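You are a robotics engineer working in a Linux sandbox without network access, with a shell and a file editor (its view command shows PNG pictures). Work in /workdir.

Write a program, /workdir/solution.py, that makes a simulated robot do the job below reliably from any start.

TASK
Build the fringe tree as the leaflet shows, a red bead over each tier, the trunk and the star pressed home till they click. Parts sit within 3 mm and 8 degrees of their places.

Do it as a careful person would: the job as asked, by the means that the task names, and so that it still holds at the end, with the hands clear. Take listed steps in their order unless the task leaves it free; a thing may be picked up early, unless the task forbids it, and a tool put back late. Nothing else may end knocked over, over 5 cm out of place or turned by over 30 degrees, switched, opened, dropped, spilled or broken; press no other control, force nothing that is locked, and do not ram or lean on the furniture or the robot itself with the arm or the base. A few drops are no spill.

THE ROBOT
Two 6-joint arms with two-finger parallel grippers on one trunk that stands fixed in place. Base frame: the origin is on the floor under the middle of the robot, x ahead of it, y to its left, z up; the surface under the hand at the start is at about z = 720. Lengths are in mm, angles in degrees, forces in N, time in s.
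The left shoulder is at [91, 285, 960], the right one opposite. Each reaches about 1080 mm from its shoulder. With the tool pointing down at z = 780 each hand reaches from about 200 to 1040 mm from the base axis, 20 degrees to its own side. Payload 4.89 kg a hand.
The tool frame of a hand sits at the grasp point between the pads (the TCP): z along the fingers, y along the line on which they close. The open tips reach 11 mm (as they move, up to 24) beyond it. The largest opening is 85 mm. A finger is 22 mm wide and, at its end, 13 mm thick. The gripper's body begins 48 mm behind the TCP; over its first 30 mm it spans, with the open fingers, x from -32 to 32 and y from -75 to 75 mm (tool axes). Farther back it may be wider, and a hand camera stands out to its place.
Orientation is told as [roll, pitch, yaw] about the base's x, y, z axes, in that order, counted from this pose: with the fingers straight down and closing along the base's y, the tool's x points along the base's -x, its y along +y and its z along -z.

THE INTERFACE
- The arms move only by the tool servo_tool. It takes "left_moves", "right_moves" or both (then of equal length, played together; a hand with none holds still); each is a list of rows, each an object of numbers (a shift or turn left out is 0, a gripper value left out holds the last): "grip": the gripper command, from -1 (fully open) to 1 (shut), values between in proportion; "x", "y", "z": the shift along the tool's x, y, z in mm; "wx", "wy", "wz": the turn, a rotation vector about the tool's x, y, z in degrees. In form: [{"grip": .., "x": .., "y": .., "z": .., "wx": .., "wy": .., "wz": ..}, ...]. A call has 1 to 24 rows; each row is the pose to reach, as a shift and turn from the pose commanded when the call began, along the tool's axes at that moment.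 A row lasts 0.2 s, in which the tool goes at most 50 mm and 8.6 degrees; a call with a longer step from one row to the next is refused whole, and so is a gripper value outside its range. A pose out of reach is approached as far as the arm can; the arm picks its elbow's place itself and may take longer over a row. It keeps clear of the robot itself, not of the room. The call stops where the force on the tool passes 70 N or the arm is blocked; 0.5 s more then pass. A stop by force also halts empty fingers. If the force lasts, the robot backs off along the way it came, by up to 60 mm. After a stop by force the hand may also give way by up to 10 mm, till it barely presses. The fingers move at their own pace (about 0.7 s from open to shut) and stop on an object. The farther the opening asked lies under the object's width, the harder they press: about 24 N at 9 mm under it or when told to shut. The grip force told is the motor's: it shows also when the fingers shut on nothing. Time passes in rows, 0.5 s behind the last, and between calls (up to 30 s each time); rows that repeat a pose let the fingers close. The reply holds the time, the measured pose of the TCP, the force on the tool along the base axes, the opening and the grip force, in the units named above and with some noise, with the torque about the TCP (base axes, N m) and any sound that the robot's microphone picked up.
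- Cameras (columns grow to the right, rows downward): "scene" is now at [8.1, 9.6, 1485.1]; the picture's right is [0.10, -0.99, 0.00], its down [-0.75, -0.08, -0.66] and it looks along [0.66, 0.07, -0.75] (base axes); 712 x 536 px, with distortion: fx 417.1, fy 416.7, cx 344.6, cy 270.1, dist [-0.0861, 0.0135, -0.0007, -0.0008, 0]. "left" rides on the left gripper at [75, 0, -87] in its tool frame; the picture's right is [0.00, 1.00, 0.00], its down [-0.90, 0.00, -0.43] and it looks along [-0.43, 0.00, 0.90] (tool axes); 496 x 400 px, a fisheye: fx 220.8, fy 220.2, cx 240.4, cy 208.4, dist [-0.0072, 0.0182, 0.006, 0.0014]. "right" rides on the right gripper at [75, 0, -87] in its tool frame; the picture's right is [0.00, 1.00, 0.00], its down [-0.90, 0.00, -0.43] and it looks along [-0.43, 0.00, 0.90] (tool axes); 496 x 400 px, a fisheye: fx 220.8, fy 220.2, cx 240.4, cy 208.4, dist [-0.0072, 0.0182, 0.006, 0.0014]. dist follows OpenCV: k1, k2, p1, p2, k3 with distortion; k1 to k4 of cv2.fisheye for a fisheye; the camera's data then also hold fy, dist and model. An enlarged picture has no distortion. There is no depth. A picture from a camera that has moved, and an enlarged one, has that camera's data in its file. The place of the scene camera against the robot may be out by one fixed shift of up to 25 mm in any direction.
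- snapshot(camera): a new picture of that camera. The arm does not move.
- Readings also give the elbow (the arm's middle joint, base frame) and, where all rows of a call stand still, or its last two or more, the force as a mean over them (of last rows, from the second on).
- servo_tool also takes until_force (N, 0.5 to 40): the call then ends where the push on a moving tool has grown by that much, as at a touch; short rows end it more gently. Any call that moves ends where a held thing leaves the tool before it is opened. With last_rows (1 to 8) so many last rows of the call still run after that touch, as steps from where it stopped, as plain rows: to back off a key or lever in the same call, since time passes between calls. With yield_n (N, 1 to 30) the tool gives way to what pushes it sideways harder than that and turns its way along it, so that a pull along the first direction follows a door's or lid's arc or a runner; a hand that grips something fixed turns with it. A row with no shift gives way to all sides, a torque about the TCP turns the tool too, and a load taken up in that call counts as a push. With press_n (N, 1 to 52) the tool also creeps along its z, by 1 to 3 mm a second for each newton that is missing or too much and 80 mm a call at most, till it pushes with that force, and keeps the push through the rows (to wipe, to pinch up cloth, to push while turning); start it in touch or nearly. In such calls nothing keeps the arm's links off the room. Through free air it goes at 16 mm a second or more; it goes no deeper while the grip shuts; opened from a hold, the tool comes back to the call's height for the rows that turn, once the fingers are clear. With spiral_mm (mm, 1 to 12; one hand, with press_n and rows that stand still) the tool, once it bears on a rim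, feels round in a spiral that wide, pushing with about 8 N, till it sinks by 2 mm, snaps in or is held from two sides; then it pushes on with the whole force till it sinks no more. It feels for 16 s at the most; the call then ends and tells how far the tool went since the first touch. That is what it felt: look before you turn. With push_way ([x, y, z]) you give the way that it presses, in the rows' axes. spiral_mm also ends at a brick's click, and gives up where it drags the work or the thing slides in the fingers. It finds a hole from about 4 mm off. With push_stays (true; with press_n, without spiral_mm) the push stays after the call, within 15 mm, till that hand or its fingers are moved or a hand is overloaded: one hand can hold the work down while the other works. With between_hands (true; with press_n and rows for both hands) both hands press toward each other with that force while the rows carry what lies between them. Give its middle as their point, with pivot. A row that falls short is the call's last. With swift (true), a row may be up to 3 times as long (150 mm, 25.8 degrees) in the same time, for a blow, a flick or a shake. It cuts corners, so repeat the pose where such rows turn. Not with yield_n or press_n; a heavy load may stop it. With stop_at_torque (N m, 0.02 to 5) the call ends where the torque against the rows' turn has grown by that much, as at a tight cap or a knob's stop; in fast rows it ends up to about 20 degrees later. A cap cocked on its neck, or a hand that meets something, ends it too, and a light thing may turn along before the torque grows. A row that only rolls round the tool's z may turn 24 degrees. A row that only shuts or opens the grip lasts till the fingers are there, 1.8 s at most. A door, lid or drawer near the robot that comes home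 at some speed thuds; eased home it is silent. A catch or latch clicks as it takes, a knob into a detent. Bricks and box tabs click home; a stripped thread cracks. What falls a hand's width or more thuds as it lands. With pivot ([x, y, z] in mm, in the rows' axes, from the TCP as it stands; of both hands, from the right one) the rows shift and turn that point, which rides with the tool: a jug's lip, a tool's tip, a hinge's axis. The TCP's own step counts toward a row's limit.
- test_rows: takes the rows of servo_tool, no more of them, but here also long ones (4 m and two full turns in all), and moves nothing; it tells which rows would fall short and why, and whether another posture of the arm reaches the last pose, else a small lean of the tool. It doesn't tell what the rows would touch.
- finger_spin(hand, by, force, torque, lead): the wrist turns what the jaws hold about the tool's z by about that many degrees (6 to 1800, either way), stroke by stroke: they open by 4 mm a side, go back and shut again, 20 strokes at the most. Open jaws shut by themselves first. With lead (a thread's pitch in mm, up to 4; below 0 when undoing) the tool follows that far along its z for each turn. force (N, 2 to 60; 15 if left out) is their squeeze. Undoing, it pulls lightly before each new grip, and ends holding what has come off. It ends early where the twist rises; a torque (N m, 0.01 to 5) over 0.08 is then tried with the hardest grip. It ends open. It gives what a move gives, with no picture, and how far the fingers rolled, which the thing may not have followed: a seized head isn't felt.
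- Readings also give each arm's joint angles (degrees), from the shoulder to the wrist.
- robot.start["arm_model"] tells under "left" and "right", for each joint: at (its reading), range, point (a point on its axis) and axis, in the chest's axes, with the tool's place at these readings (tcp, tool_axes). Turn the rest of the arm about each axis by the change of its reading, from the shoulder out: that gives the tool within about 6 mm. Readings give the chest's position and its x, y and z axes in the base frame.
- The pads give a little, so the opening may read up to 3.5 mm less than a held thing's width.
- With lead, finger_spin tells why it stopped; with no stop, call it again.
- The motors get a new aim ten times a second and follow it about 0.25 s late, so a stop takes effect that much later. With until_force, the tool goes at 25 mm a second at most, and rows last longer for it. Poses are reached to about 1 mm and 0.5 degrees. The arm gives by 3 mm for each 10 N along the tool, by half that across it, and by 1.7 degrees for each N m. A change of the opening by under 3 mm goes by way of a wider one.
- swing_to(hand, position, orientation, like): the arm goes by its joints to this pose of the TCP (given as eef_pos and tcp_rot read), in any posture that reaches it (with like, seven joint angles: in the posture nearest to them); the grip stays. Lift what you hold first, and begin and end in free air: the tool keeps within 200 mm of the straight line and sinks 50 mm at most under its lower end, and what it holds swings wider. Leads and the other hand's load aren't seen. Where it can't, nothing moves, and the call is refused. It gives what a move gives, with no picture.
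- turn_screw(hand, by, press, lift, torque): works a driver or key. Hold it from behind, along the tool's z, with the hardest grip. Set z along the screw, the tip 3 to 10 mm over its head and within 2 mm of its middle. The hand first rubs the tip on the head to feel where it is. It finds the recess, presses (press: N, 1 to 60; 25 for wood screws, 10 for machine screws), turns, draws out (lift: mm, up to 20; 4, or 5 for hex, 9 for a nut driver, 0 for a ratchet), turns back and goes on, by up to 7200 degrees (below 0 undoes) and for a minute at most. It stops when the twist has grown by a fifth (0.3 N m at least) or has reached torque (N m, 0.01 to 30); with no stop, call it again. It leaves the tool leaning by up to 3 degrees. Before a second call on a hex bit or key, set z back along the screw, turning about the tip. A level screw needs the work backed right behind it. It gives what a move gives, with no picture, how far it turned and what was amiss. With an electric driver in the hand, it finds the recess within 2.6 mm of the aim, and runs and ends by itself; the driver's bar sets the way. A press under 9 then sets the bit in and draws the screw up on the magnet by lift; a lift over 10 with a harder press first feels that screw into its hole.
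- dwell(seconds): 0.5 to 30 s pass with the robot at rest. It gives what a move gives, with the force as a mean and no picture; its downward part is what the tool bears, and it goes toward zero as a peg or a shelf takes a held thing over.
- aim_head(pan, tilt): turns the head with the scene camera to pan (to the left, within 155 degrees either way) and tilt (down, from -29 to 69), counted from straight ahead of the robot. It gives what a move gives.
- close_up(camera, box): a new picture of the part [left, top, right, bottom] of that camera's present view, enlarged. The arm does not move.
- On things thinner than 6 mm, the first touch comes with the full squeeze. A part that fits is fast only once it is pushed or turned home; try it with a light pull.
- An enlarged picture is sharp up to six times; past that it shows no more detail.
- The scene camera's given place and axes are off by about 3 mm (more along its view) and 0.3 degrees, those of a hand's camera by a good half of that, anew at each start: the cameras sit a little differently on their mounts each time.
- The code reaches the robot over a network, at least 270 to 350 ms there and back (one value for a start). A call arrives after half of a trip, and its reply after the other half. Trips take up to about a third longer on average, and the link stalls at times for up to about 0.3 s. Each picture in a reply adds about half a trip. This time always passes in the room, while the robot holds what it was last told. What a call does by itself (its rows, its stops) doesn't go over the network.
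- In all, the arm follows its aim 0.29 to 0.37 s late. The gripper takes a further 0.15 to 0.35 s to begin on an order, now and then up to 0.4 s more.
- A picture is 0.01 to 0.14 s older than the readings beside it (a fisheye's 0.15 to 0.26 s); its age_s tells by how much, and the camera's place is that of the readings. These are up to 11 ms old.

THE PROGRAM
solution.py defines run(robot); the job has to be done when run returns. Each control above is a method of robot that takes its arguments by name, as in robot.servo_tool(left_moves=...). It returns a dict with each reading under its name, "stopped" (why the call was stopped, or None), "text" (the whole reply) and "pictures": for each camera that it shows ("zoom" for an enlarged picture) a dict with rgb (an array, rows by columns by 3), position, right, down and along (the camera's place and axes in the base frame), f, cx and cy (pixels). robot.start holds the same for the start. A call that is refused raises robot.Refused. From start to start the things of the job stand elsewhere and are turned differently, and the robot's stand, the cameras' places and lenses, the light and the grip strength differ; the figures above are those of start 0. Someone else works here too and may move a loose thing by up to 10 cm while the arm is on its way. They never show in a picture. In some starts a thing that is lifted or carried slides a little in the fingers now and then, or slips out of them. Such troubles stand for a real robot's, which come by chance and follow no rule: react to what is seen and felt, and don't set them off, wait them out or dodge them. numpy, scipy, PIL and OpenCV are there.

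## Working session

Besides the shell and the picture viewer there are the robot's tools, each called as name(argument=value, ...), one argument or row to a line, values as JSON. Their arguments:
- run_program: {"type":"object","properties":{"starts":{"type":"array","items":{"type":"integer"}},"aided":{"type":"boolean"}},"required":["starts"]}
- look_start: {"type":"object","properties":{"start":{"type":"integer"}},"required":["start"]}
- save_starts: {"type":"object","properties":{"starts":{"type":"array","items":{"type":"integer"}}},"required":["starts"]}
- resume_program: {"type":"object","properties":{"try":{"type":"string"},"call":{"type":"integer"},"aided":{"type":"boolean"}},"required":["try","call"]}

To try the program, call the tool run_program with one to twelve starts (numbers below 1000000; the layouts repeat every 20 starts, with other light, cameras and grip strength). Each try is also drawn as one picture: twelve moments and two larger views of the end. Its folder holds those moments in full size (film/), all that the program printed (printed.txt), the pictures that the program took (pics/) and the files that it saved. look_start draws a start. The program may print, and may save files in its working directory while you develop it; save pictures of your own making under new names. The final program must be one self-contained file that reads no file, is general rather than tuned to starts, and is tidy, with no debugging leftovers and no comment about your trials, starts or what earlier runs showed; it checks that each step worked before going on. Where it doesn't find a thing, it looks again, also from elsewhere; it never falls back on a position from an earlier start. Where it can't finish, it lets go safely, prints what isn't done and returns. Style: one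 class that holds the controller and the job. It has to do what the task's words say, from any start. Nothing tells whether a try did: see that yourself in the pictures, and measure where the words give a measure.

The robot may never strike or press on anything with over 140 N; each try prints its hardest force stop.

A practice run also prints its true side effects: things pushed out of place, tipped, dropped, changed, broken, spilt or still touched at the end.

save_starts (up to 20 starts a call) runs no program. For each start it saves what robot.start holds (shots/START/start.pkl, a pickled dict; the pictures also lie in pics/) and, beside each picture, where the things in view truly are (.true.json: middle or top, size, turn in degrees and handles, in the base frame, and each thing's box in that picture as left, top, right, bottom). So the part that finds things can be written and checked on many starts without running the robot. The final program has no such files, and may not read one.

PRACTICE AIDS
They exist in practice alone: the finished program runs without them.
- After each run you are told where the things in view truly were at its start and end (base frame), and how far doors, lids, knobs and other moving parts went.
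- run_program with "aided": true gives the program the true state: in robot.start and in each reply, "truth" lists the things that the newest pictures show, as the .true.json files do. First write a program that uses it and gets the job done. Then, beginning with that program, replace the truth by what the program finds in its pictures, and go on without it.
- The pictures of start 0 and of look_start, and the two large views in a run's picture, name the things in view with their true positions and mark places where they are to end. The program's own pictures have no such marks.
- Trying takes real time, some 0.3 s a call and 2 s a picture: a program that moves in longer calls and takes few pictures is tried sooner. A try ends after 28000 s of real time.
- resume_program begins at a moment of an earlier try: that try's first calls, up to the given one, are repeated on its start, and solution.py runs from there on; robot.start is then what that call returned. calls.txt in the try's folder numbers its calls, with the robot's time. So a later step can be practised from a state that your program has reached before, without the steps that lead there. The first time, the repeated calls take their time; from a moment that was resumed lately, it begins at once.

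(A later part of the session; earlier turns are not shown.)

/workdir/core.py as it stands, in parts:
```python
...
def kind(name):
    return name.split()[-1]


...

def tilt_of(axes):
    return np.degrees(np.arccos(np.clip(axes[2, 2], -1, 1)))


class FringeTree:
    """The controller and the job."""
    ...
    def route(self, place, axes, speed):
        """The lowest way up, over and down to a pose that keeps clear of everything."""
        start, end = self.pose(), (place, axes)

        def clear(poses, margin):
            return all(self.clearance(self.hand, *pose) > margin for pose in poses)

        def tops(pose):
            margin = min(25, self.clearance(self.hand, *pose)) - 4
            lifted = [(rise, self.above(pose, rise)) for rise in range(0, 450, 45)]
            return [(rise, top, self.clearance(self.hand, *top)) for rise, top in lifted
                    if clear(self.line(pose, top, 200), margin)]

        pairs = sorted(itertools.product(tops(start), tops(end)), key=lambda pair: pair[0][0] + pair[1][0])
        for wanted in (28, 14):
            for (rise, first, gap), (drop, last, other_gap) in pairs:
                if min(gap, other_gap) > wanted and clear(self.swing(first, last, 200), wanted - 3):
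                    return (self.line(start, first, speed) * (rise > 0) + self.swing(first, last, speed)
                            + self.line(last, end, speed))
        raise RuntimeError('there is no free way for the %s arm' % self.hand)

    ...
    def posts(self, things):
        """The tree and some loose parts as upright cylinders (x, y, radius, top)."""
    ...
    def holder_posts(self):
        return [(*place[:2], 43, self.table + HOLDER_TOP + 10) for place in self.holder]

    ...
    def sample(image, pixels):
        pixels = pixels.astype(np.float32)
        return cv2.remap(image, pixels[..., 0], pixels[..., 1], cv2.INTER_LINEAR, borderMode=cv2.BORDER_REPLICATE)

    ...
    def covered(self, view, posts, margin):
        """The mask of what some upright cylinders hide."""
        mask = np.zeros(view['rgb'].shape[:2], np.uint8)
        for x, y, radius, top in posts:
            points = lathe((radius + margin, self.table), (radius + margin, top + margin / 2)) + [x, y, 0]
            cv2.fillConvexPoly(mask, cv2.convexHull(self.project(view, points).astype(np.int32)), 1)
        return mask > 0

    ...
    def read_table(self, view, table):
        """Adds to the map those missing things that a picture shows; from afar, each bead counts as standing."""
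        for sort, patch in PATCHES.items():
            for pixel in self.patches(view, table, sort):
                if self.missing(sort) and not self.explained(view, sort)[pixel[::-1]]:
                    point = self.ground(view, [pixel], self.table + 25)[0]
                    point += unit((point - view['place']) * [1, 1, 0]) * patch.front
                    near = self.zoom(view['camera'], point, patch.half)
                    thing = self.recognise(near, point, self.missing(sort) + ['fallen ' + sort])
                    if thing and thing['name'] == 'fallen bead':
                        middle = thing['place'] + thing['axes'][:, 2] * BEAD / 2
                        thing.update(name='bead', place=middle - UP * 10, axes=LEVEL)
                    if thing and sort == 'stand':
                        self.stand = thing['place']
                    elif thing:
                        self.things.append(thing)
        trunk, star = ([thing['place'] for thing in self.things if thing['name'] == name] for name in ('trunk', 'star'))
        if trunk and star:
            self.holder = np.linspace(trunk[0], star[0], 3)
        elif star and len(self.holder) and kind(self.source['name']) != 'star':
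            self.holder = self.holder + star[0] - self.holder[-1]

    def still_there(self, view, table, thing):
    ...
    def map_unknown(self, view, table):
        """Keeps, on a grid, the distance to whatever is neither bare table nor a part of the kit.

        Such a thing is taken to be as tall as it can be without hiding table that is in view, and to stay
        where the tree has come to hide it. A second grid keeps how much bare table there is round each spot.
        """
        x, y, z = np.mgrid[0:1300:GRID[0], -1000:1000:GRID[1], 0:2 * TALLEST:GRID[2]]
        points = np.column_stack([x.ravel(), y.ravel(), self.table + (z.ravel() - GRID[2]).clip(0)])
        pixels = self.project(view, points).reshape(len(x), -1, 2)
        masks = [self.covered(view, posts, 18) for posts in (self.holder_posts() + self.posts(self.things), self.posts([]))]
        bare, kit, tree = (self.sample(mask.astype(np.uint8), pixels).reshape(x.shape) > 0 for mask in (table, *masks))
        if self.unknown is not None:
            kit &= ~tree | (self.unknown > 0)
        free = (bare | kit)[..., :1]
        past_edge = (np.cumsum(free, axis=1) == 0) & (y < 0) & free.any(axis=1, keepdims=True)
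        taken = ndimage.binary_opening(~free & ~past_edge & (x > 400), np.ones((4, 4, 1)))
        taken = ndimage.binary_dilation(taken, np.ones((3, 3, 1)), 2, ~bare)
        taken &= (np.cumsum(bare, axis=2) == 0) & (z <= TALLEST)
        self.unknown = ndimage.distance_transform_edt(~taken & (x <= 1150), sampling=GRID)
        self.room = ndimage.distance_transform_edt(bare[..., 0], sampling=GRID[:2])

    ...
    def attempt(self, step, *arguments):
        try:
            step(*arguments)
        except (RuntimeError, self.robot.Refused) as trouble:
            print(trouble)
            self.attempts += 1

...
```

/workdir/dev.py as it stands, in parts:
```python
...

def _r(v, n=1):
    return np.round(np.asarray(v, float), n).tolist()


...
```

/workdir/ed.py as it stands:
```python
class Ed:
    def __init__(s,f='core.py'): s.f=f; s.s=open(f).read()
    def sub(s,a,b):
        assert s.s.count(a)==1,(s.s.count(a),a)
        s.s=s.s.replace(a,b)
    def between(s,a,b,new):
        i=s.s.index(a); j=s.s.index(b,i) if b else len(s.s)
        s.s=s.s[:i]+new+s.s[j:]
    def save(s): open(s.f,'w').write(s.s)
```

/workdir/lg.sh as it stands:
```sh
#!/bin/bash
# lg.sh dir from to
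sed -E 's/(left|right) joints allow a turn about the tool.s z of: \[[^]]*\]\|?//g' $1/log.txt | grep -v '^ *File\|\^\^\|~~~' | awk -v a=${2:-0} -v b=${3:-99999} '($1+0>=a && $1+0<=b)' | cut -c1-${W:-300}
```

```bash
cd /workdir && cp core.py core_v4.py && cat > /tmp/e.py <<'EOF'
from ed import Ed
e = Ed()
e.sub("""        masks = [self.covered(view, posts, 18) for posts in (self.holder_posts() + self.posts(self.things), self.posts([]))]
        bare, kit, tree = (self.sample(mask.astype(np.uint8), pixels).reshape(x.shape) > 0 for mask in (table, *masks))
""", """        masks = (table, self.covered(view, self.holder_posts() + self.posts(self.things), 18),
                 self.covered(view, self.posts([]), 18))
        bare, kit, tree = (self.sample(mask.astype(np.uint8), pixels).reshape(x.shape) > 0 for mask in masks)
""")
e.sub("""        trunk, star = ([thing['place'] for thing in self.things if thing['name'] == name] for name in ('trunk', 'star'))
        if trunk and star:
            self.holder = np.linspace(trunk[0], star[0], 3)
        elif star and len(self.holder) and kind(self.source['name']) != 'star':
            self.holder = self.holder + star[0] - self.holder[-1]
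""", """        self.follow_holder()

    def follow_holder(self):
        \"\"\"Places the holder by the trunk and the star, for as long as they stand in it.\"\"\"
        places = {thing['name']: thing['place'] for thing in self.things}
        if 'star' not in places or self.source and kind(self.source['name']) == 'star':
            return
        if 'trunk' in places:
            self.holder = np.linspace(places['trunk'], places['star'], 3)
        elif len(self.holder):
            self.holder = self.holder + places['star'] - self.holder[-1]
""")
e.sub("except (RuntimeError, self.robot.Refused) as trouble:", "except (RuntimeError, ValueError, self.robot.Refused) as trouble:")
e.save()
EOF
python /tmp/e.py || PYTHONPATH=. python /tmp/e.py; awk 'length>120{print FILENAME": "FNR}' core.py
python - <<'EOF'
import ast,re
src=open('/workdir/core.py').read()
t=ast.parse(src)
names=[n.name for n in ast.walk(t) if isinstance(n,ast.FunctionDef)]
names+=[x.id for n in t.body if isinstance(n,ast.Assign) for tg in n.targets for x in ast.walk(tg) if isinstance(x,ast.Name)]
for n in set(names):
    if len(re.findall(r'\b'+n+r'\b',src))<2: print('unused',n)
for f in ast.walk(t):
    if isinstance(f,ast.FunctionDef):
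        st={x.id for x in ast.walk(f) if isinstance(x,ast.Name) and isinstance(x.ctx,ast.Store)}|{a.arg for a in f.args.args}
        ld={x.id for x in ast.walk(f) if isinstance(x,ast.Name) and isinstance(x.ctx,ast.Load)}
        if st-ld-{'_','self'}: print(f.name,st-ld-{'_','self'})
EOF
cat core.py dev.py > solution.py; echo "DROPS = {'trunk': .5, 'star': .6, 'tier': .15, 'bead': .3}" >> solution.py; python -c "import ast;ast.parse(open('solution.py').read())"
```

```text
unused tilt_of
unused __init__
unused run
route {'drop'}
```

```bash
cd /workdir && cat > /tmp/e.py <<'EOF'
from ed import Ed
e = Ed()
e.sub('''def tilt_of(axes):
    return np.degrees(np.arccos(np.clip(axes[2, 2], -1, 1)))


''', '')
e.sub("for (rise, first, gap), (drop, last, other_gap) in pairs:", "for (rise, first, gap), (_, last, other_gap) in pairs:")
e.save()
d = open('dev.py').read()
d = d.replace('def _r(v, n=1):', '''def tilt_of(axes):
    return np.degrees(np.arccos(np.clip(axes[2, 2], -1, 1)))


def _r(v, n=1):''')
open('dev.py', 'w').write(d)
EOF
PYTHONPATH=. python /tmp/e.py; grep -l tilt_of *.py; cat core.py dev.py > solution.py; echo "DROPS = {'trunk': .5, 'star': .6, 'tier': .15, 'bead': .3}" >> solution.py; python -c "import solution"; rm -f log.txt
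```

```text
core_v1.py
core_v2.py
core_v3.py
core_v4.py
dev.py
solution.py
t12.py
t_rec.py
```

run_program(
  starts=[53,54,55,56,57,58,59,60,61,62,63,64],
  aided=true,
)

```text
start 53: the program ran to its end; ended at 554 s after 270 calls; force stops 0; side effects: none; picture: runs/021_start53/film.png
truly, at the start (base frame, mm): tree stand middle [667.0, 61.0, 743.0], turned -109.0 degrees; largest fringe tier middle [856.0, -10.0, 744.0], turned 4.0 degrees; spacer bead middle [431.0, 175.0, 727.0], turned -5.0 degrees; large fringe tier middle [710.0, 247.0, 742.0], turned 123.0 degrees; spacer bead middle [511.0, 27.0, 727.0], turned -26.0 degrees; medium fringe tier middle [557.0, -113.0, 740.0], turned 12.0 degrees; spacer bead middle [554.0, 211.0, 727.0], turned 75.0 degrees; small fringe tier middle [682.0, 437.0, 738.0], turned 168.0 degrees; spacer bead middle [473.0, 326.0, 727.0], turned -68.0 degrees; smallest fringe tier middle [678.0, -123.0, 736.0], turned 60.0 degrees; spacer bead middle [762.0, 458.0, 727.0], turned -153.0 degrees; tree trunk middle [758.0, -243.0, 832.0], turned -91.0 degrees; wooden star middle [678.0, -241.0, 779.0], turned -91.0 degrees; trunk holder middle [718.0, -242.0, 740.0], turned -91.0 degrees; tree leaflet middle [929.0, 360.0, 853.0], turned -90.0 degrees; blue cord arch middle [665.0, 621.0, 770.0], turned 0.0 degrees
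truly, at the end (base frame, mm): tree stand middle [667.0, 61.0, 743.0], turned -109.0 degrees; largest fringe tier middle [667.0, 61.0, 794.0], turned 4.0 degrees; spacer bead middle [666.0, 61.0, 880.0], turned -38.0 degrees; large fringe tier middle [666.0, 60.0, 823.0], turned 122.0 degrees; medium fringe tier middle [667.0, 60.0, 852.0], turned -49.0 degrees; spacer bead middle [308.0, 247.0, 730.0], turned -34.0 degrees; small fringe tier middle [662.0, 64.0, 941.0], turned 148.0 degrees; smallest fringe tier middle [678.0, -123.0, 736.0], turned 60.0 degrees; spacer bead middle [762.0, 458.0, 727.0], turned -153.0 degrees; tree trunk middle [667.0, 61.0, 848.0], turned -81.0 degrees; wooden star middle [677.0, -241.0, 779.0], turned -92.0 degrees; orange cord arch middle [665.0, 709.0, 798.0], turned 0.0 degrees; green cord arch middle [665.0, 665.0, 784.0], turned 0.0 degrees; blue cord arch middle [665.0, 621.0, 770.0], turned 0.0 degrees
DROP
DROP
DROP
no arm can get at the small tier
no arm can get at the small tier
no arm can get at the small tier
no arm can get at the small tier
no arm can get at the small tier
no arm can get at the small tier
not mounted: small tier, bead, smallest tier, bead, star

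start 54: the program ran to its end; ended at 819 s after 382 calls; force stops 0; side effects: none; picture: runs/021_start54/film.png
truly, at the start (base frame, mm): tree stand middle [458.0, 91.0, 743.0], turned 126.0 degrees; largest fringe tier middle [676.0, -177.0, 744.0], turned 124.0 degrees; spacer bead middle [410.0, -127.0, 727.0], turned 158.0 degrees; large fringe tier middle [690.0, 170.0, 742.0], turned 127.0 degrees; spacer bead middle [509.0, -34.0, 727.0], turned 169.0 degrees; medium fringe tier middle [628.0, 6.0, 740.0], turned 152.0 degrees; spacer bead middle [527.0, 312.0, 727.0], turned 107.0 degrees; small fringe tier middle [609.0, 343.0, 738.0], turned -169.0 degrees; spacer bead middle [457.0, 239.0, 727.0], turned -160.0 degrees; smallest fringe tier middle [447.0, -388.0, 736.0], turned 165.0 degrees; spacer bead middle [458.0, 310.0, 727.0], turned -7.0 degrees; tree trunk middle [739.0, -356.0, 832.0], turned -104.0 degrees; wooden star middle [661.0, -337.0, 779.0], turned -104.0 degrees; trunk holder middle [700.0, -347.0, 740.0], turned -104.0 degrees; blue cord arch middle [615.0, 521.0, 770.0], turned 0.0 degrees
truly, at the end (base frame, mm): tree stand middle [458.0, 91.0, 743.0], turned 125.0 degrees; largest fringe tier middle [458.0, 91.0, 794.0], turned 134.0 degrees; large fringe tier middle [458.0, 91.0, 823.0], turned 67.0 degrees; medium fringe tier middle [458.0, 91.0, 852.0], turned 162.0 degrees; small fringe tier middle [458.0, 91.0, 881.0], turned 180.0 degrees; spacer bead middle [503.0, 145.0, 727.0], turned 173.0 degrees; smallest fringe tier middle [458.0, 92.0, 910.0], turned 164.0 degrees; tree trunk middle [458.0, 91.0, 848.0], turned -85.0 degrees; wooden star middle [661.0, -338.0, 779.0], turned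 -104.0 degrees; orange cord arch middle [615.0, 609.0, 798.0], turned 0.0 degrees; green cord arch middle [615.0, 565.0, 784.0], turned 0.0 degrees; blue cord arch middle [615.0, 521.0, 770.0], turned 0.0 degrees
DROP
no bead is to be seen
no bead is to be seen
no bead is to be seen
no bead is to be seen
no bead is to be seen
no bead is to be seen
no bead is to be seen
not mounted: bead, star

start 55: the program ran to its end; ended at 831 s after 377 calls; force stops 0; side effects: none; picture: runs/021_start55/film.png
truly, at the start (base frame, mm): tree stand middle [656.0, 86.0, 743.0], turned 66.0 degrees; largest fringe tier middle [857.0, -8.0, 744.0], turned 117.0 degrees; spacer bead middle [506.0, 111.0, 727.0], turned 149.0 degrees; large fringe tier middle [681.0, 269.0, 742.0], turned 132.0 degrees; spacer bead middle [459.0, 106.0, 727.0], turned -118.0 degrees; medium fringe tier middle [454.0, -28.0, 740.0], turned -131.0 degrees; spacer bead middle [670.0, 412.0, 727.0], turned -9.0 degrees; small fringe tier middle [570.0, 420.0, 738.0], turned -14.0 degrees; spacer bead middle [479.0, 152.0, 727.0], turned 87.0 degrees; smallest fringe tier middle [752.0, -170.0, 736.0], turned -79.0 degrees; spacer bead middle [441.0, 252.0, 727.0], turned 149.0 degrees; tree trunk middle [586.0, -230.0, 832.0], turned -122.0 degrees; wooden star middle [518.0, -188.0, 779.0], turned -122.0 degrees; trunk holder middle [552.0, -209.0, 740.0], turned -122.0 degrees; tree leaflet middle [879.0, 360.0, 853.0], turned -90.0 degrees; blue cord arch middle [615.0, 621.0, 770.0], turned 0.0 degrees
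truly, at the end (base frame, mm): tree stand middle [655.0, 85.0, 743.0], turned 66.0 degrees; largest fringe tier middle [654.0, 85.0, 794.0], turned 120.0 degrees; spacer bead middle [655.0, 85.0, 853.0], turned 160.0 degrees; large fringe tier middle [655.0, 85.0, 823.0], turned 133.0 degrees; spacer bead middle [655.0, 85.0, 880.0], turned -118.0 degrees; medium fringe tier middle [655.0, 85.0, 852.0], turned -171.0 degrees; spacer bead middle [655.0, 86.0, 933.0], turned 51.0 degrees; small fringe tier middle [655.0, 85.0, 881.0], turned -64.0 degrees; spacer bead middle [655.0, 85.0, 826.0], turned 100.0 degrees; smallest fringe tier middle [655.0, 85.0, 910.0], turned -75.0 degrees; spacer bead middle [655.0, 85.0, 907.0], turned -161.0 degrees; tree trunk middle [655.0, 85.0, 848.0], turned -100.0 degrees; wooden star middle [655.0, 85.0, 973.0], turned -80.0 degrees; orange cord arch middle [615.0, 709.0, 798.0], turned 0.0 degrees; green cord arch middle [615.0, 665.0, 784.0], turned 0.0 degrees; blue cord arch middle [615.0, 621.0, 770.0], turned 0.0 degrees
DROP
DROP
DROP
DROP

start 56: the program ran to its end; ended at 727 s after 346 calls; force stops 0; side effects: none; picture: runs/021_start56/film.png
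truly, at the start (base frame, mm): tree stand middle [534.0, 22.0, 743.0], turned 10.0 degrees; largest fringe tier middle [782.0, -67.0, 744.0], turned 34.0 degrees; spacer bead middle [356.0, -94.0, 727.0], turned -65.0 degrees; large fringe tier middle [360.0, 397.0, 742.0], turned 171.0 degrees; spacer bead middle [651.0, 84.0, 727.0], turned 86.0 degrees; medium fringe tier middle [329.0, 23.0, 740.0], turned -68.0 degrees; spacer bead middle [606.0, 433.0, 727.0], turned -106.0 degrees; small fringe tier middle [560.0, 286.0, 738.0], turned 58.0 degrees; spacer bead middle [320.0, 246.0, 727.0], turned 48.0 degrees; smallest fringe tier middle [373.0, -255.0, 736.0], turned 120.0 degrees; spacer bead middle [368.0, 184.0, 727.0], turned -66.0 degrees; tree trunk middle [688.0, -276.0, 832.0], turned -117.0 degrees; wooden star middle [616.0, -240.0, 779.0], turned -117.0 degrees; trunk holder middle [652.0, -258.0, 740.0], turned -117.0 degrees; tree leaflet middle [825.0, 347.0, 853.0], turned -88.0 degrees; blue cord arch middle [565.0, 571.0, 770.0], turned 0.0 degrees
truly, at the end (base frame, mm): tree stand middle [534.0, 21.0, 743.0], turned 10.0 degrees; largest fringe tier middle [533.0, 21.0, 794.0], turned 34.0 degrees; spacer bead middle [534.0, 20.0, 826.0], turned -68.0 degrees; large fringe tier middle [534.0, 20.0, 823.0], turned 170.0 degrees; spacer bead middle [534.0, 21.0, 933.0], turned 86.0 degrees; medium fringe tier middle [534.0, 20.0, 852.0], turned -68.0 degrees; spacer bead middle [534.0, 20.0, 907.0], turned -106.0 degrees; small fringe tier middle [534.0, 20.0, 881.0], turned 57.0 degrees; spacer bead middle [534.0, 20.0, 880.0], turned 46.0 degrees; smallest fringe tier middle [534.0, 21.0, 910.0], turned 121.0 degrees; spacer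 bead middle [534.0, 20.0, 853.0], turned -35.0 degrees; tree trunk middle [534.0, 21.0, 848.0], turned 77.0 degrees; wooden star middle [534.0, 21.0, 973.0], turned -89.0 degrees; orange cord arch middle [565.0, 659.0, 798.0], turned 0.0 degrees; green cord arch middle [565.0, 615.0, 784.0], turned 0.0 degrees; blue cord arch middle [565.0, 571.0, 770.0], turned 0.0 degrees
DROP
DROP

start 57: the program ran to its end; ended at 769 s after 366 calls; force stops 0; side effects: none; picture: runs/021_start57/film.png
truly, at the start (base frame, mm): tree stand middle [590.0, 100.0, 743.0], turned -89.0 degrees; largest fringe tier middle [766.0, -41.0, 744.0], turned 125.0 degrees; spacer bead middle [446.0, 333.0, 727.0], turned 28.0 degrees; large fringe tier middle [564.0, 266.0, 742.0], turned -13.0 degrees; spacer bead middle [430.0, 106.0, 727.0], turned -175.0 degrees; medium fringe tier middle [556.0, -81.0, 740.0], turned 49.0 degrees; spacer bead middle [452.0, -56.0, 727.0], turned 137.0 degrees; small fringe tier middle [695.0, 427.0, 738.0], turned -28.0 degrees; spacer bead middle [346.0, 434.0, 727.0], turned -98.0 degrees; smallest fringe tier middle [384.0, -229.0, 736.0], turned 41.0 degrees; spacer bead middle [729.0, 266.0, 727.0], turned -93.0 degrees; tree trunk middle [698.0, -247.0, 832.0], turned -65.0 degrees; wooden star middle [626.0, -281.0, 779.0], turned -65.0 degrees; trunk holder middle [662.0, -264.0, 740.0], turned -65.0 degrees
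truly, at the end (base frame, mm): tree stand middle [590.0, 100.0, 743.0], turned -89.0 degrees; largest fringe tier middle [591.0, 100.0, 794.0], turned 144.0 degrees; spacer bead middle [590.0, 101.0, 907.0], turned 30.0 degrees; large fringe tier middle [590.0, 101.0, 823.0], turned -12.0 degrees; spacer bead middle [590.0, 101.0, 853.0], turned -167.0 degrees; medium fringe tier middle [590.0, 101.0, 852.0], turned 49.0 degrees; spacer bead middle [590.0, 100.0, 880.0], turned 99.0 degrees; small fringe tier middle [591.0, 100.0, 881.0], turned -58.0 degrees; spacer bead middle [590.0, 101.0, 933.0], turned -100.0 degrees; smallest fringe tier middle [590.0, 101.0, 910.0], turned 41.0 degrees; tree trunk middle [590.0, 100.0, 848.0], turned -86.0 degrees; wooden star middle [590.0, 100.0, 973.0], turned -80.0 degrees; orange cord arch middle [615.0, 709.0, 798.0], turned 0.0 degrees; green cord arch middle [615.0, 665.0, 784.0], turned 0.0 degrees; blue cord arch middle [615.0, 621.0, 770.0], turned 0.0 degrees
DROP
DROP

start 58: the program ran to its end; ended at 811 s after 368 calls; force stops 0; side effects: none; picture: runs/021_start58/film.png
truly, at the start (base frame, mm): tree stand middle [437.0, 95.0, 743.0], turned -125.0 degrees; largest fringe tier middle [420.0, -277.0, 744.0], turned -71.0 degrees; spacer bead middle [583.0, 180.0, 727.0], turned -68.0 degrees; large fringe tier middle [569.0, 292.0, 742.0], turned 93.0 degrees; spacer bead middle [684.0, 181.0, 727.0], turned -81.0 degrees; medium fringe tier middle [791.0, 21.0, 740.0], turned 83.0 degrees; spacer bead middle [427.0, 212.0, 727.0], turned -39.0 degrees; small fringe tier middle [353.0, 410.0, 738.0], turned 116.0 degrees; spacer bead middle [571.0, 59.0, 727.0], turned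 -177.0 degrees; smallest fringe tier middle [592.0, -240.0, 736.0], turned -154.0 degrees; spacer bead middle [472.0, 433.0, 727.0], turned 176.0 degrees; tree trunk middle [614.0, -87.0, 832.0], turned -59.0 degrees; wooden star middle [545.0, -128.0, 779.0], turned -59.0 degrees; tree leaflet middle [819.0, 425.0, 853.0], turned -93.0 degrees; blue cord arch middle [565.0, 621.0, 770.0], turned 0.0 degrees; trunk holder middle [579.0, -107.0, 740.0], turned -59.0 degrees
truly, at the end (base frame, mm): tree stand middle [437.0, 95.0, 743.0], turned -125.0 degrees; largest fringe tier middle [437.0, 95.0, 794.0], turned -71.0 degrees; spacer bead middle [436.0, 95.0, 853.0], turned -87.0 degrees; large fringe tier middle [436.0, 95.0, 823.0], turned 64.0 degrees; spacer bead middle [437.0, 95.0, 907.0], turned -69.0 degrees; medium fringe tier middle [437.0, 95.0, 852.0], turned 85.0 degrees; spacer bead middle [436.0, 95.0, 826.0], turned -24.0 degrees; small fringe tier middle [436.0, 94.0, 881.0], turned 109.0 degrees; spacer bead middle [437.0, 94.0, 880.0], turned -32.0 degrees; smallest fringe tier middle [437.0, 95.0, 910.0], turned -151.0 degrees; spacer bead middle [437.0, 95.0, 933.0], turned 175.0 degrees; tree trunk middle [437.0, 95.0, 848.0], turned -92.0 degrees; wooden star middle [437.0, 95.0, 973.0], turned 8.0 degrees; orange cord arch middle [565.0, 709.0, 798.0], turned 0.0 degrees; green cord arch middle [565.0, 665.0, 784.0], turned 0.0 degrees; blue cord arch middle [565.0, 621.0, 770.0], turned 0.0 degrees
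DROP
DROP
DROP
DROP

start 59: the program ran to its end; ended at 957 s after 427 calls; force stops 0; side effects: none; picture: runs/021_start59/film.png
truly, at the start (base frame, mm): tree stand middle [381.0, 103.0, 743.0], turned -110.0 degrees; largest fringe tier middle [723.0, -108.0, 744.0], turned -142.0 degrees; spacer bead middle [491.0, 10.0, 727.0], turned 88.0 degrees; large fringe tier middle [597.0, 170.0, 742.0], turned 135.0 degrees; spacer bead middle [390.0, 267.0, 727.0], turned -54.0 degrees; medium fringe tier middle [458.0, -107.0, 740.0], turned 125.0 degrees; spacer bead middle [655.0, 352.0, 727.0], turned -68.0 degrees; small fringe tier middle [302.0, 307.0, 738.0], turned -45.0 degrees; spacer bead middle [482.0, 219.0, 727.0], turned 176.0 degrees; smallest fringe tier middle [438.0, -333.0, 736.0], turned 171.0 degrees; spacer bead middle [477.0, 380.0, 727.0], turned -99.0 degrees; tree trunk middle [615.0, -276.0, 832.0], turned -59.0 degrees; wooden star middle [546.0, -317.0, 779.0], turned -59.0 degrees; trunk holder middle [580.0, -297.0, 740.0], turned -59.0 degrees; tree leaflet middle [829.0, 260.0, 853.0], turned -90.0 degrees; blue cord arch middle [565.0, 521.0, 770.0], turned 0.0 degrees
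truly, at the end (base frame, mm): tree stand middle [381.0, 104.0, 743.0], turned -110.0 degrees; largest fringe tier middle [380.0, 104.0, 794.0], turned -132.0 degrees; large fringe tier middle [380.0, 104.0, 823.0], turned 76.0 degrees; medium fringe tier middle [380.0, 103.0, 852.0], turned 134.0 degrees; spacer bead middle [380.0, 103.0, 933.0], turned -168.0 degrees; small fringe tier middle [380.0, 103.0, 881.0], turned -46.0 degrees; smallest fringe tier middle [380.0, 103.0, 910.0], turned 175.0 degrees; tree trunk middle [381.0, 104.0, 848.0], turned -54.0 degrees; wooden star middle [373.0, 100.0, 973.0], turned 4.0 degrees; orange cord arch middle [565.0, 609.0, 798.0], turned 0.0 degrees; green cord arch middle [565.0, 565.0, 784.0], turned 0.0 degrees; blue cord arch middle [565.0, 521.0, 770.0], turned 0.0 degrees
DROP
DROP
DROP
the fallen star slipped out of the fingers
the fallen star slipped out of the fingers
no star is to be seen
no star is to be seen
no star is to be seen
no star is to be seen
not mounted: star

start 60: the program ran to its end; ended at 858 s after 386 calls; force stops 0; side effects: none; picture: runs/021_start60/film.png
truly, at the start (base frame, mm): tree stand middle [543.0, 151.0, 743.0], turned 165.0 degrees; largest fringe tier middle [713.0, 34.0, 744.0], turned 86.0 degrees; spacer bead middle [562.0, 281.0, 727.0], turned -162.0 degrees; large fringe tier middle [723.0, 222.0, 742.0], turned 47.0 degrees; spacer bead middle [436.0, 297.0, 727.0], turned 3.0 degrees; medium fringe tier middle [453.0, -21.0, 740.0], turned -76.0 degrees; spacer bead middle [753.0, 436.0, 727.0], turned -37.0 degrees; small fringe tier middle [635.0, 418.0, 738.0], turned 132.0 degrees; spacer bead middle [523.0, 406.0, 727.0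], turned 92.0 degrees; smallest fringe tier middle [401.0, -136.0, 736.0], turned -179.0 degrees; spacer bead middle [513.0, 352.0, 727.0], turned 69.0 degrees; tree trunk middle [826.0, -185.0, 832.0], turned -64.0 degrees; wooden star middle [754.0, -221.0, 779.0], turned -64.0 degrees; trunk holder middle [790.0, -203.0, 740.0], turned -64.0 degrees; tree leaflet middle [929.0, 360.0, 853.0], turned -90.0 degrees; blue cord arch middle [665.0, 621.0, 770.0], turned 0.0 degrees
truly, at the end (base frame, mm): tree stand middle [543.0, 152.0, 743.0], turned 165.0 degrees; largest fringe tier middle [543.0, 152.0, 794.0], turned 96.0 degrees; spacer bead middle [543.0, 152.0, 826.0], turned -160.0 degrees; large fringe tier middle [543.0, 152.0, 823.0], turned 37.0 degrees; spacer bead middle [543.0, 152.0, 853.0], turned 3.0 degrees; medium fringe tier middle [543.0, 151.0, 852.0], turned -76.0 degrees; spacer bead middle [543.0, 151.0, 933.0], turned -94.0 degrees; small fringe tier middle [543.0, 151.0, 881.0], turned 82.0 degrees; spacer bead middle [543.0, 151.0, 880.0], turned 89.0 degrees; smallest fringe tier middle [543.0, 151.0, 910.0], turned 178.0 degrees; spacer bead middle [543.0, 152.0, 907.0], turned 47.0 degrees; tree trunk middle [543.0, 152.0, 848.0], turned -115.0 degrees; wooden star middle [543.0, 152.0, 973.0], turned -159.0 degrees; orange cord arch middle [665.0, 709.0, 798.0], turned 0.0 degrees; green cord arch middle [665.0, 665.0, 784.0], turned 0.0 degrees; blue cord arch middle [665.0, 621.0, 770.0], turned 0.0 degrees
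DROP
DROP
DROP
DROP

start 61: the program ran to its end; ended at 699 s after 325 calls; force stops 0; side effects: none; picture: runs/021_start61/film.png
truly, at the start (base frame, mm): tree stand middle [582.0, -63.0, 743.0], turned -172.0 degrees; largest fringe tier middle [865.0, -71.0, 744.0], turned 62.0 degrees; spacer bead middle [522.0, 124.0, 727.0], turned -34.0 degrees; large fringe tier middle [618.0, 139.0, 742.0], turned -172.0 degrees; spacer bead middle [465.0, 69.0, 727.0], turned -37.0 degrees; medium fringe tier middle [336.0, -102.0, 740.0], turned -14.0 degrees; spacer bead middle [500.0, 301.0, 727.0], turned -133.0 degrees; small fringe tier middle [682.0, 301.0, 738.0], turned -172.0 degrees; spacer bead middle [483.0, 200.0, 727.0], turned -14.0 degrees; smallest fringe tier middle [473.0, -219.0, 736.0], turned 21.0 degrees; spacer bead middle [462.0, 135.0, 727.0], turned 65.0 degrees; tree trunk middle [656.0, -308.0, 832.0], turned -97.0 degrees; wooden star middle [576.0, -298.0, 779.0], turned -97.0 degrees; trunk holder middle [616.0, -303.0, 740.0], turned -97.0 degrees; tree leaflet middle [879.0, 260.0, 853.0], turned -90.0 degrees; blue cord arch middle [615.0, 521.0, 770.0], turned 0.0 degrees
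truly, at the end (base frame, mm): tree stand middle [581.0, -63.0, 743.0], turned -172.0 degrees; largest fringe tier middle [581.0, -63.0, 794.0], turned 62.0 degrees; spacer bead middle [582.0, -62.0, 853.0], turned -26.0 degrees; large fringe tier middle [582.0, -63.0, 823.0], turned -172.0 degrees; spacer bead middle [367.0, 141.0, 727.0], turned -28.0 degrees; medium fringe tier middle [585.0, -223.0, 740.0], turned 15.0 degrees; spacer bead middle [500.0, 301.0, 727.0], turned -133.0 degrees; small fringe tier middle [682.0, 301.0, 738.0], turned -172.0 degrees; smallest fringe tier middle [473.0, -219.0, 736.0], turned 21.0 degrees; spacer bead middle [462.0, 135.0, 727.0], turned 65.0 degrees; tree trunk middle [581.0, -63.0, 848.0], turned -108.0 degrees; wooden star middle [577.0, -298.0, 779.0], turned -97.0 degrees; orange cord arch middle [615.0, 609.0, 798.0], turned 0.0 degrees; green cord arch middle [615.0, 565.0, 784.0], turned 0.0 degrees; blue cord arch middle [615.0, 521.0, 770.0], turned 0.0 degrees
DROP
DROP
no medium tier is to be seen
no medium tier is to be seen
no medium tier is to be seen
no medium tier is to be seen
no medium tier is to be seen
no medium tier is to be seen
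not mounted: medium tier, bead, small tier, bead, smallest tier, bead, star

start 62: the program ran to its end; ended at 326 s after 121 calls; force stops 0; side effects: none; picture: runs/021_start62/film.png
truly, at the start (base frame, mm): tree stand middle [533.0, 101.0, 743.0], turned 72.0 degrees; largest fringe tier middle [787.0, -120.0, 744.0], turned -97.0 degrees; spacer bead middle [769.0, -16.0, 727.0], turned -29.0 degrees; large fringe tier middle [719.0, 140.0, 742.0], turned 41.0 degrees; spacer bead middle [743.0, 397.0, 727.0], turned 159.0 degrees; medium fringe tier middle [613.0, -143.0, 740.0], turned 132.0 degrees; spacer bead middle [658.0, -40.0, 727.0], turned -145.0 degrees; small fringe tier middle [668.0, 298.0, 738.0], turned -174.0 degrees; spacer bead middle [471.0, 223.0, 727.0], turned 26.0 degrees; smallest fringe tier middle [425.0, -246.0, 736.0], turned -98.0 degrees; spacer bead middle [553.0, 371.0, 727.0], turned 46.0 degrees; tree trunk middle [666.0, -330.0, 832.0], turned -56.0 degrees; wooden star middle [600.0, -376.0, 779.0], turned -56.0 degrees; tree leaflet middle [929.0, 260.0, 853.0], turned -90.0 degrees; trunk holder middle [633.0, -353.0, 740.0], turned -56.0 degrees; blue cord arch middle [665.0, 521.0, 770.0], turned 0.0 degrees
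truly, at the end (base frame, mm): tree stand middle [533.0, 101.0, 743.0], turned 72.0 degrees; largest fringe tier middle [787.0, -120.0, 744.0], turned -97.0 degrees; spacer bead middle [769.0, -16.0, 727.0], turned -29.0 degrees; large fringe tier middle [719.0, 140.0, 742.0], turned 41.0 degrees; spacer bead middle [743.0, 397.0, 727.0], turned 159.0 degrees; medium fringe tier middle [610.0, -144.0, 740.0], turned 133.0 degrees; spacer bead middle [666.0, -35.0, 727.0], turned -147.0 degrees; small fringe tier middle [668.0, 298.0, 738.0], turned -174.0 degrees; spacer bead middle [471.0, 223.0, 727.0], turned 26.0 degrees; smallest fringe tier middle [425.0, -246.0, 736.0], turned -98.0 degrees; spacer bead middle [553.0, 371.0, 727.0], turned 46.0 degrees; tree trunk middle [647.0, -101.0, 727.0], turned -157.0 degrees; wooden star middle [600.0, -376.0, 779.0], turned -56.0 degrees; orange cord arch middle [665.0, 609.0, 798.0], turned 0.0 degrees; green cord arch middle [665.0, 565.0, 784.0], turned 0.0 degrees; blue cord arch middle [665.0, 521.0, 770.0], turned 0.0 degrees
DROP
the fingers met something on their way to the fallen trunk
the fingers met something on their way to the fallen trunk
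the fingers met something on their way to the fallen trunk
the fingers met something on their way to the fallen trunk
the fingers met something on their way to the fallen trunk
the fingers met something on their way to the fallen trunk
not mounted: trunk, largest tier, bead, large tier, bead, medium tier, bead, small tier, bead, smallest tier, bead, star

start 63: the program ran to its end; ended at 363 s after 126 calls; force stops 0; side effects: none; picture: runs/021_start63/film.png
truly, at the start (base frame, mm): tree stand middle [666.0, -56.0, 743.0], turned -85.0 degrees; largest fringe tier middle [710.0, -232.0, 744.0], turned -92.0 degrees; spacer bead middle [534.0, 290.0, 727.0], turned -116.0 degrees; large fringe tier middle [763.0, 179.0, 742.0], turned 67.0 degrees; spacer bead middle [589.0, 225.0, 727.0], turned 60.0 degrees; medium fringe tier middle [497.0, -151.0, 740.0], turned -164.0 degrees; spacer bead middle [625.0, 371.0, 727.0], turned 70.0 degrees; small fringe tier middle [829.0, -88.0, 738.0], turned 143.0 degrees; spacer bead middle [757.0, 67.0, 727.0], turned 80.0 degrees; smallest fringe tier middle [482.0, -383.0, 736.0], turned 106.0 degrees; spacer bead middle [450.0, -54.0, 727.0], turned 124.0 degrees; tree trunk middle [791.0, -383.0, 832.0], turned -104.0 degrees; wooden star middle [713.0, -364.0, 779.0], turned -104.0 degrees; trunk holder middle [752.0, -374.0, 740.0], turned -104.0 degrees; blue cord arch middle [715.0, 471.0, 770.0], turned 0.0 degrees; tree leaflet middle [979.0, 210.0, 853.0], turned -90.0 degrees
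truly, at the end (base frame, mm): tree stand middle [666.0, -56.0, 743.0], turned -85.0 degrees; largest fringe tier middle [710.0, -232.0, 744.0], turned -92.0 degrees; spacer bead middle [534.0, 290.0, 727.0], turned -116.0 degrees; large fringe tier middle [763.0, 179.0, 742.0], turned 67.0 degrees; spacer bead middle [589.0, 225.0, 727.0], turned 60.0 degrees; medium fringe tier middle [497.0, -151.0, 740.0], turned -164.0 degrees; spacer bead middle [625.0, 371.0, 727.0], turned 70.0 degrees; small fringe tier middle [829.0, -88.0, 738.0], turned 143.0 degrees; spacer bead middle [757.0, 67.0, 727.0], turned 80.0 degrees; smallest fringe tier middle [482.0, -383.0, 736.0], turned 106.0 degrees; spacer bead middle [450.0, -54.0, 727.0], turned 124.0 degrees; tree trunk middle [665.0, -83.0, 770.0], turned -159.0 degrees; wooden star middle [714.0, -364.0, 779.0], turned -104.0 degrees; orange cord arch middle [715.0, 559.0, 798.0], turned 0.0 degrees; green cord arch middle [715.0, 515.0, 784.0], turned 0.0 degrees; blue cord arch middle [715.0, 471.0, 770.0], turned 0.0 degrees
DROP
the fallen trunk did not click home
the stand is not where it was
the fingers met something on their way to the fallen trunk
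the fallen trunk is not where it was
the fallen trunk is not where it was
the fallen trunk is not where it was
not mounted: trunk, largest tier, bead, large tier, bead, medium tier, bead, small tier, bead, smallest tier, bead, star

start 64: the program ran to its end; ended at 833 s after 375 calls; force stops 0; side effects: none; picture: runs/021_start64/film.png
truly, at the start (base frame, mm): tree stand middle [525.0, -56.0, 743.0], turned -87.0 degrees; largest fringe tier middle [720.0, -182.0, 744.0], turned -15.0 degrees; spacer bead middle [412.0, 75.0, 727.0], turned -26.0 degrees; large fringe tier middle [622.0, 115.0, 742.0], turned 122.0 degrees; spacer bead middle [685.0, -19.0, 727.0], turned -165.0 degrees; medium fringe tier middle [560.0, -202.0, 740.0], turned 179.0 degrees; spacer bead middle [371.0, -239.0, 727.0], turned 28.0 degrees; small fringe tier middle [627.0, 298.0, 738.0], turned 134.0 degrees; spacer bead middle [467.0, 256.0, 727.0], turned -25.0 degrees; smallest fringe tier middle [365.0, -35.0, 736.0], turned 168.0 degrees; spacer bead middle [357.0, 105.0, 727.0], turned -113.0 degrees; tree trunk middle [642.0, -337.0, 832.0], turned -95.0 degrees; wooden star middle [562.0, -329.0, 779.0], turned -95.0 degrees; tree leaflet middle [831.0, 201.0, 853.0], turned -90.0 degrees; trunk holder middle [602.0, -333.0, 740.0], turned -95.0 degrees; blue cord arch middle [565.0, 471.0, 770.0], turned 0.0 degrees
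truly, at the end (base frame, mm): tree stand middle [525.0, -56.0, 743.0], turned -87.0 degrees; largest fringe tier middle [525.0, -55.0, 794.0], turned 39.0 degrees; large fringe tier middle [525.0, -56.0, 823.0], turned 102.0 degrees; medium fringe tier middle [525.0, -55.0, 852.0], turned 150.0 degrees; small fringe tier middle [525.0, -55.0, 881.0], turned 133.0 degrees; spacer bead middle [168.0, 340.0, 730.0], turned 112.0 degrees; smallest fringe tier middle [525.0, -56.0, 910.0], turned 168.0 degrees; tree trunk middle [525.0, -56.0, 848.0], turned -109.0 degrees; wooden star middle [562.0, -329.0, 779.0], turned -95.0 degrees; orange cord arch middle [565.0, 559.0, 798.0], turned 0.0 degrees; green cord arch middle [565.0, 515.0, 784.0], turned 0.0 degrees; blue cord arch middle [565.0, 471.0, 770.0], turned 0.0 degrees
DROP
DROP
the bead rests otherwise than it seemed to
the fingers missed the fallen bead
the bead rests otherwise than it seemed to
the fingers missed the fallen bead
the bead rests otherwise than it seemed to
the fingers missed the fallen bead
not mounted: bead, star
```

```bash
cd /workdir && grep -n '!!' runs/021_start59/log.txt | cut -c1-140; W=200 ./lg.sh runs/021_start59 345 410
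```

```text
82:  61  116.8   !! mount trunk RuntimeError('DROP')
509: 284  619.7   !! mount bead RuntimeError('DROP')
571: 318  690.4   !! mount star RuntimeError('DROP')
607: 337  737.6   !! mount star RuntimeError('the fallen star slipped out of the fingers')
670: 369  822.5   !! mount star RuntimeError('the fallen star slipped out of the fingers')
687: 385  860.4   !! mount star RuntimeError('no star is to be seen')
702: 399  892.5   !! mount star RuntimeError('no star is to be seen')
717: 413  924.0   !! mount star RuntimeError('no star is to be seen')
731: 426  953.1   !! mount star RuntimeError('no star is to be seen')
 345  757.2     FIT 184 locate fallen star [586.5, 268.1, 728.5] moved [0.0, -3.3, 2.7] turn [-0.3, 0.0, -0.0] share 0.93 ERR [-1.1, 0.4, 0.5] tilt 92/92
 346  760.3       servo l 5  [566.3, 233.7, 763.0] F [0.2, -0.8, -1.3] w 71.6 0.1 
 347  760.3     FIT 185 locate fallen star [586.8, 268.0, 728.5] moved [0.1, 0.3, -0.1] turn [-0.0, 0.1, 0.0] share 0.81 ERR [-0.7, 0.4, 0.4] tilt 92/92
 348  763.3       servo l 7 {'until_force': 5} [567.8, 233.8, 741.0] F [-0.1, -0.6, 0.0] w 71.6 0.0 
 349  765.8       servo l 1  [567.8, 233.8, 741.1] F [1.5, -0.3, -0.4] w 53.3 21.0 
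 349  765.8    held [-38.6, -0.0, 14.1] tilt 92.1
 349  765.8    free_spot
 349  765.8    -> [500.0, 350.0, 728.8] [-0.7, -0.7, -0.0]
 349  765.8    put_back
 350  772.7       servo l 11  [471.9, 321.5, 781.3] F [0.2, 0.9, 0.7] w 53.3 21.0 
 350  772.7     lower 15 4
 351  777.0        servo l 16 {'until_force': 4} [473.4, 322.1, 741.1] F [0.1, -0.3, 1.1] w 53.3 21.1 TOUCH 16
 351  777.0     -> 2.69 load [501.0, 349.9, 728.5]
 351  777.0     let_go
 352  778.6        servo l 1  [473.4, 322.1, 741.1] F [0.0, 1.1, -0.1] w 69.1 0.1 
 353  780.6        servo l 5  [471.2, 320.1, 811.3] F [0.1, -0.6, 0.5] w 69.1 0.1 
 353  780.6    survey
 354  784.9       servo l 14  [600.1, 569.4, 1200.3] F [-0.4, -0.1, 0.4] w 69.1 0.1 
 355  784.9    things fallen star(500, 350) stand [380.8, 104.2, 766.8]
 355  784.9   plan_pick
 355  784.9   -> {'least_gap': -12} fallen star [500.0, 350.0, 728.8] left az -135 gap 37
 355  784.9   pick left
 356  790.4      servo l 14  [468.7, 317.8, 853.4] F [0.1, 0.0, -0.8] w 72.2 0.0 
 357  790.4    FIT 186 locate fallen star [499.9, 349.8, 728.7] moved [0.1, 0.1, 0.2] turn [0.2, 0.0, 0.0] share 0.90 ERR [-1.0, 0.0, 0.6] tilt 92/92
 358  793.2      servo l 5  [468.0, 318.9, 767.2] F [0.5, -0.5, -0.8] w 72.2 0.0 
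 359  793.2    FIT 187 locate fallen star [500.0, 349.8, 728.6] moved [0.1, 0.0, 0.0] turn [-0.1, 0.0, 0.1] share 0.78 ERR [-0.9, -0.0, 0.5] tilt 92/92
 360  796.2      servo l 7 {'until_force': 5} [468.3, 318.6, 743.7] F [-0.1, -0.1, 1.1] w 72.2 0.2 
 361  798.7      servo l 1  [468.2, 318.5, 743.8] F [0.1, -1.3, 0.8] w 53.2 20.4 
 361  798.7   held [-32.5, -0.0, 34.1] tilt 92.1
 362  804.6     servo l 22  [433.9, 82.8, 1032.3] F [0.3, -0.4, -0.4] w 53.2 20.9 
 363  810.0     servo l 22  [405.2, -40.6, 1016.9] F [0.0, 0.3, 0.0] w 52.6 20.9 
 364  810.0   FIT 188 find_tip trunk [380.2, 103.3, 742.8] moved [-0.7, -0.9, 0.0] turn [-0.0, 0.0, -0.0] share 0.54 ERR [-0.8, -0.7, 0.8] tilt 0/0
 365  813.6     servo l 10  [384.1, 86.7, 1015.9] F [0.7, -0.3, -0.2] w 52.6 20.7 
 366  813.6   FIT 189 side_view trunk [380.2, 103.7, 742.8] moved [-0.0, 0.5, 0.0] turn [0.0, 0.0, 0.0] share 0.61 ERR [-0.8, -0.3, 0.8] tilt 0/0
 366  813.6   inspect
 366  813.6    FIT 190 inspect fallen star [380.6, 105.7, 972.3] moved [2.6, 0.0, 0.5] turn [0.0, -3.4, 0.0] share 0.83 ERR [0.9, 1.1, 0.8] tilt 3/6
 366  813.6   held [-31.0, -0.0, 36.3] tilt 3.2
 366  813.6   push_home 10.5
 366  813.6    lower 25 5
 367  816.2       servo l 4 {'until_force': 5} [383.6, 86.9, 1002.9] F [0.3, -0.2, 0.7] w 52.6 20.0 
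 367  816.2    -> 0.52 load [380.4, 103.5, 958.3]
 367  816.2    lower 8 5
 368  818.1       servo l 7 {'until_force': 5} [383.5, 86.7, 999.5] F [0.3, -0.2, 0.1] w 52.6 20.0 TOUCH 5
 368  818.1    -> 6.15 load [380.3, 103.4, 954.9]
 369  822.5      servo l 8 {'press_n': 8, 'spiral_mm': 4} [385.0, 86.1, 983.5] F [0.4, -0.2, 1.9] w 48.1 20.1 the left tool went since the first touch: [0.9, -0.5, -14.8]|stopped in row 8 (left hand):
 369  822.5   !! mount star RuntimeError('the fallen star slipped out of the fingers')
 369  822.5  mount star
 370  824.0     servo l 1  [385.0, 86.0, 983.6] F [-0.5, 0.5, -0.8] w 73.2 0.2 
 371  828.5     servo l 15  [503.5, 186.9, 1113.5] F [-0.9, 0.1, -0.1] w 73.2 0.1 
 372  832.5     servo l 15  [602.7, 570.1, 1201.6] F [0.4, -0.1, 0.3] w 73.2 0.1 
 373  832.5   FIT 191 find_tree trunk [385.4, 100.2, 742.8] moved [5.2, -3.1, 0.0] turn [0.0, 0.0, 0.0] share 0.10 ERR [4.4, -3.8, 0.8] tilt 0/0
 374  832.5   FIT 192 find_tree trunk [383.2, 100.2, 742.8] moved [3.0, -3.1, -0.0] turn [0.0, -0.0, 0.0] share 0.22 ERR [2.2, -3.8, 0.8] tilt 0/0
 374  832.5   sits
 374  832.5   -> False load None
 374  832.5   survey
 375  832.5   things  stand [380.2, 103.3, 766.8]
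 376  839.3     servo l 14  [721.2, 128.9, 1060.6] F [0.1, 0.3, -0.1] w 85.0 0.0 
 378  844.2     servo l 14  [419.6, 398.9, 1061.9] F [0.5, -0.6, -0.6] w 85.0 0.1 
 380  844.2   REC star left [312.0, -232.0] -> None 2.6s 0.39 #204 star ERR [-60.1, -338.4, -226.6] tilt 73/6; 0.23 #205 fallen star 
 381  851.3     servo l 9  [600.0, 570.7, 1198.0] F [-0.5, -0.4, -0.7] w 85.0 0.1 
 382  855.5     servo r 14  [720.4, -130.0, 1060.0] F [-0.1, -0.4, 0.2] w 85.3 0.2 
 384  860.4     servo r 14  [420.7, -399.7, 1061.3] F [-0.4, -1.0, 0.2] w 85.3 0.1 
 385  860.4   !! mount star RuntimeError('no star is to be seen')
 385  860.4  mount star
 386  864.4     servo r 9  [599.4, -570.1, 1199.1] F [-0.3, -0.2, -0.8] w 85.3 0.0 
 387  864.4   FIT 208 find_tree trunk [384.2, 100.1, 742.8] moved [4.0, -3.2, -0.0] turn [0.0, -0.0, 0.0] share 0.18 ERR [3.2, -3.9, 0.8] tilt 0/0
 388  864.4   FIT 209 find_tree trunk [383.2, 100.2, 742.8] moved [3.0, -3.1, -0.0] turn [0.0, -0.0, 0.0] share 0.21 ERR [2.2, -3.8, 0.8] tilt 0/0
 388  864.4   sits
 388  864.4   -> False load None
 388  864.4   survey
 389  864.4   things  stand [380.2, 103.3, 766.8]
 390  871.5     servo l 14  [719.2, 129.5, 1062.1] F [-0.9, 0.1, -0.2] w 85.0 0.1 
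 392  876.5     servo l 14  [420.9, 401.1, 1060.7] F [0.3, 0.2, 0.3] w 85.0 0.1 
 394  876.5   REC star left [312.0, -240.0] -> None 2.6s 0.35 #223 star ERR [-63.0, -344.6, -229.8] tilt 70/6; 0.26 #221 fallen star 
 395  883.5     servo l 9  [599.1, 569.6, 1202.5] F [0.1, 0.0, -0.1] w 85.0 0.1 
 396  887.7     servo r 14  [719.4, -129.5, 1061.1] F [1.1, -0.6, 0.2] w 85.3 0.1 
 398  892.5     servo r 14  [419.1, -400.6, 1059.0] F [0.1, 0.5, 0.6] w 85.3 0.0 
 399  892.5   !! mount star RuntimeError('no star is to be seen')
 399  892.5  mount star
 400  896.4     servo r 9  [600.5, -570.1, 1201.4] F [-0.3, -0.2, 0.7] w 85.3 0.1 
 401  896.4   FIT 225 find_tree trunk [385.2, 100.3, 742.8] moved [5.0, -3.0, 0.0] turn [0.0, 0.0, -0.0] share 0.15 ERR [4.2, -3.7, 0.8] tilt 0/0
 402  896.4   FIT 226 find_tree trunk [383.0, 100.1, 742.8] moved [2.9, -3.2, -0.0] turn [0.0, -0.0, 0.0] share 0.22 ERR [2.0, -3.9, 0.8] tilt 0/0
 402  896.4   sits
 402  896.4   -> False load None
 402  896.4   survey
 403  896.4   things  stand [380.2, 103.3, 766.8]
 404  903.3     servo l 14  [720.6, 130.5, 1059.1] F [0.1, -0.4, -0.8] w 85.0 0.0 
 406  907.9     servo l 14  [418.6, 398.7, 1059.6] F [-0.4, 0.3, -0.3] w 85.0 0.0 
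 408  907.9   REC star left [310.0, -235.0] -> None 2.5s 0.33 #241 star ERR [-56.1, -336.7, -227.1] tilt 74/6
 409  914.8     servo l 9  [601.1, 569.2, 1201.4] F [0.0, -0.1, 0.5] w 85.0 0.0 
 410  919.1     servo r 14  [719.8, -129.4, 1058.6] F [-0.9, 0.7, 0.9] w 85.3 0.1 
```

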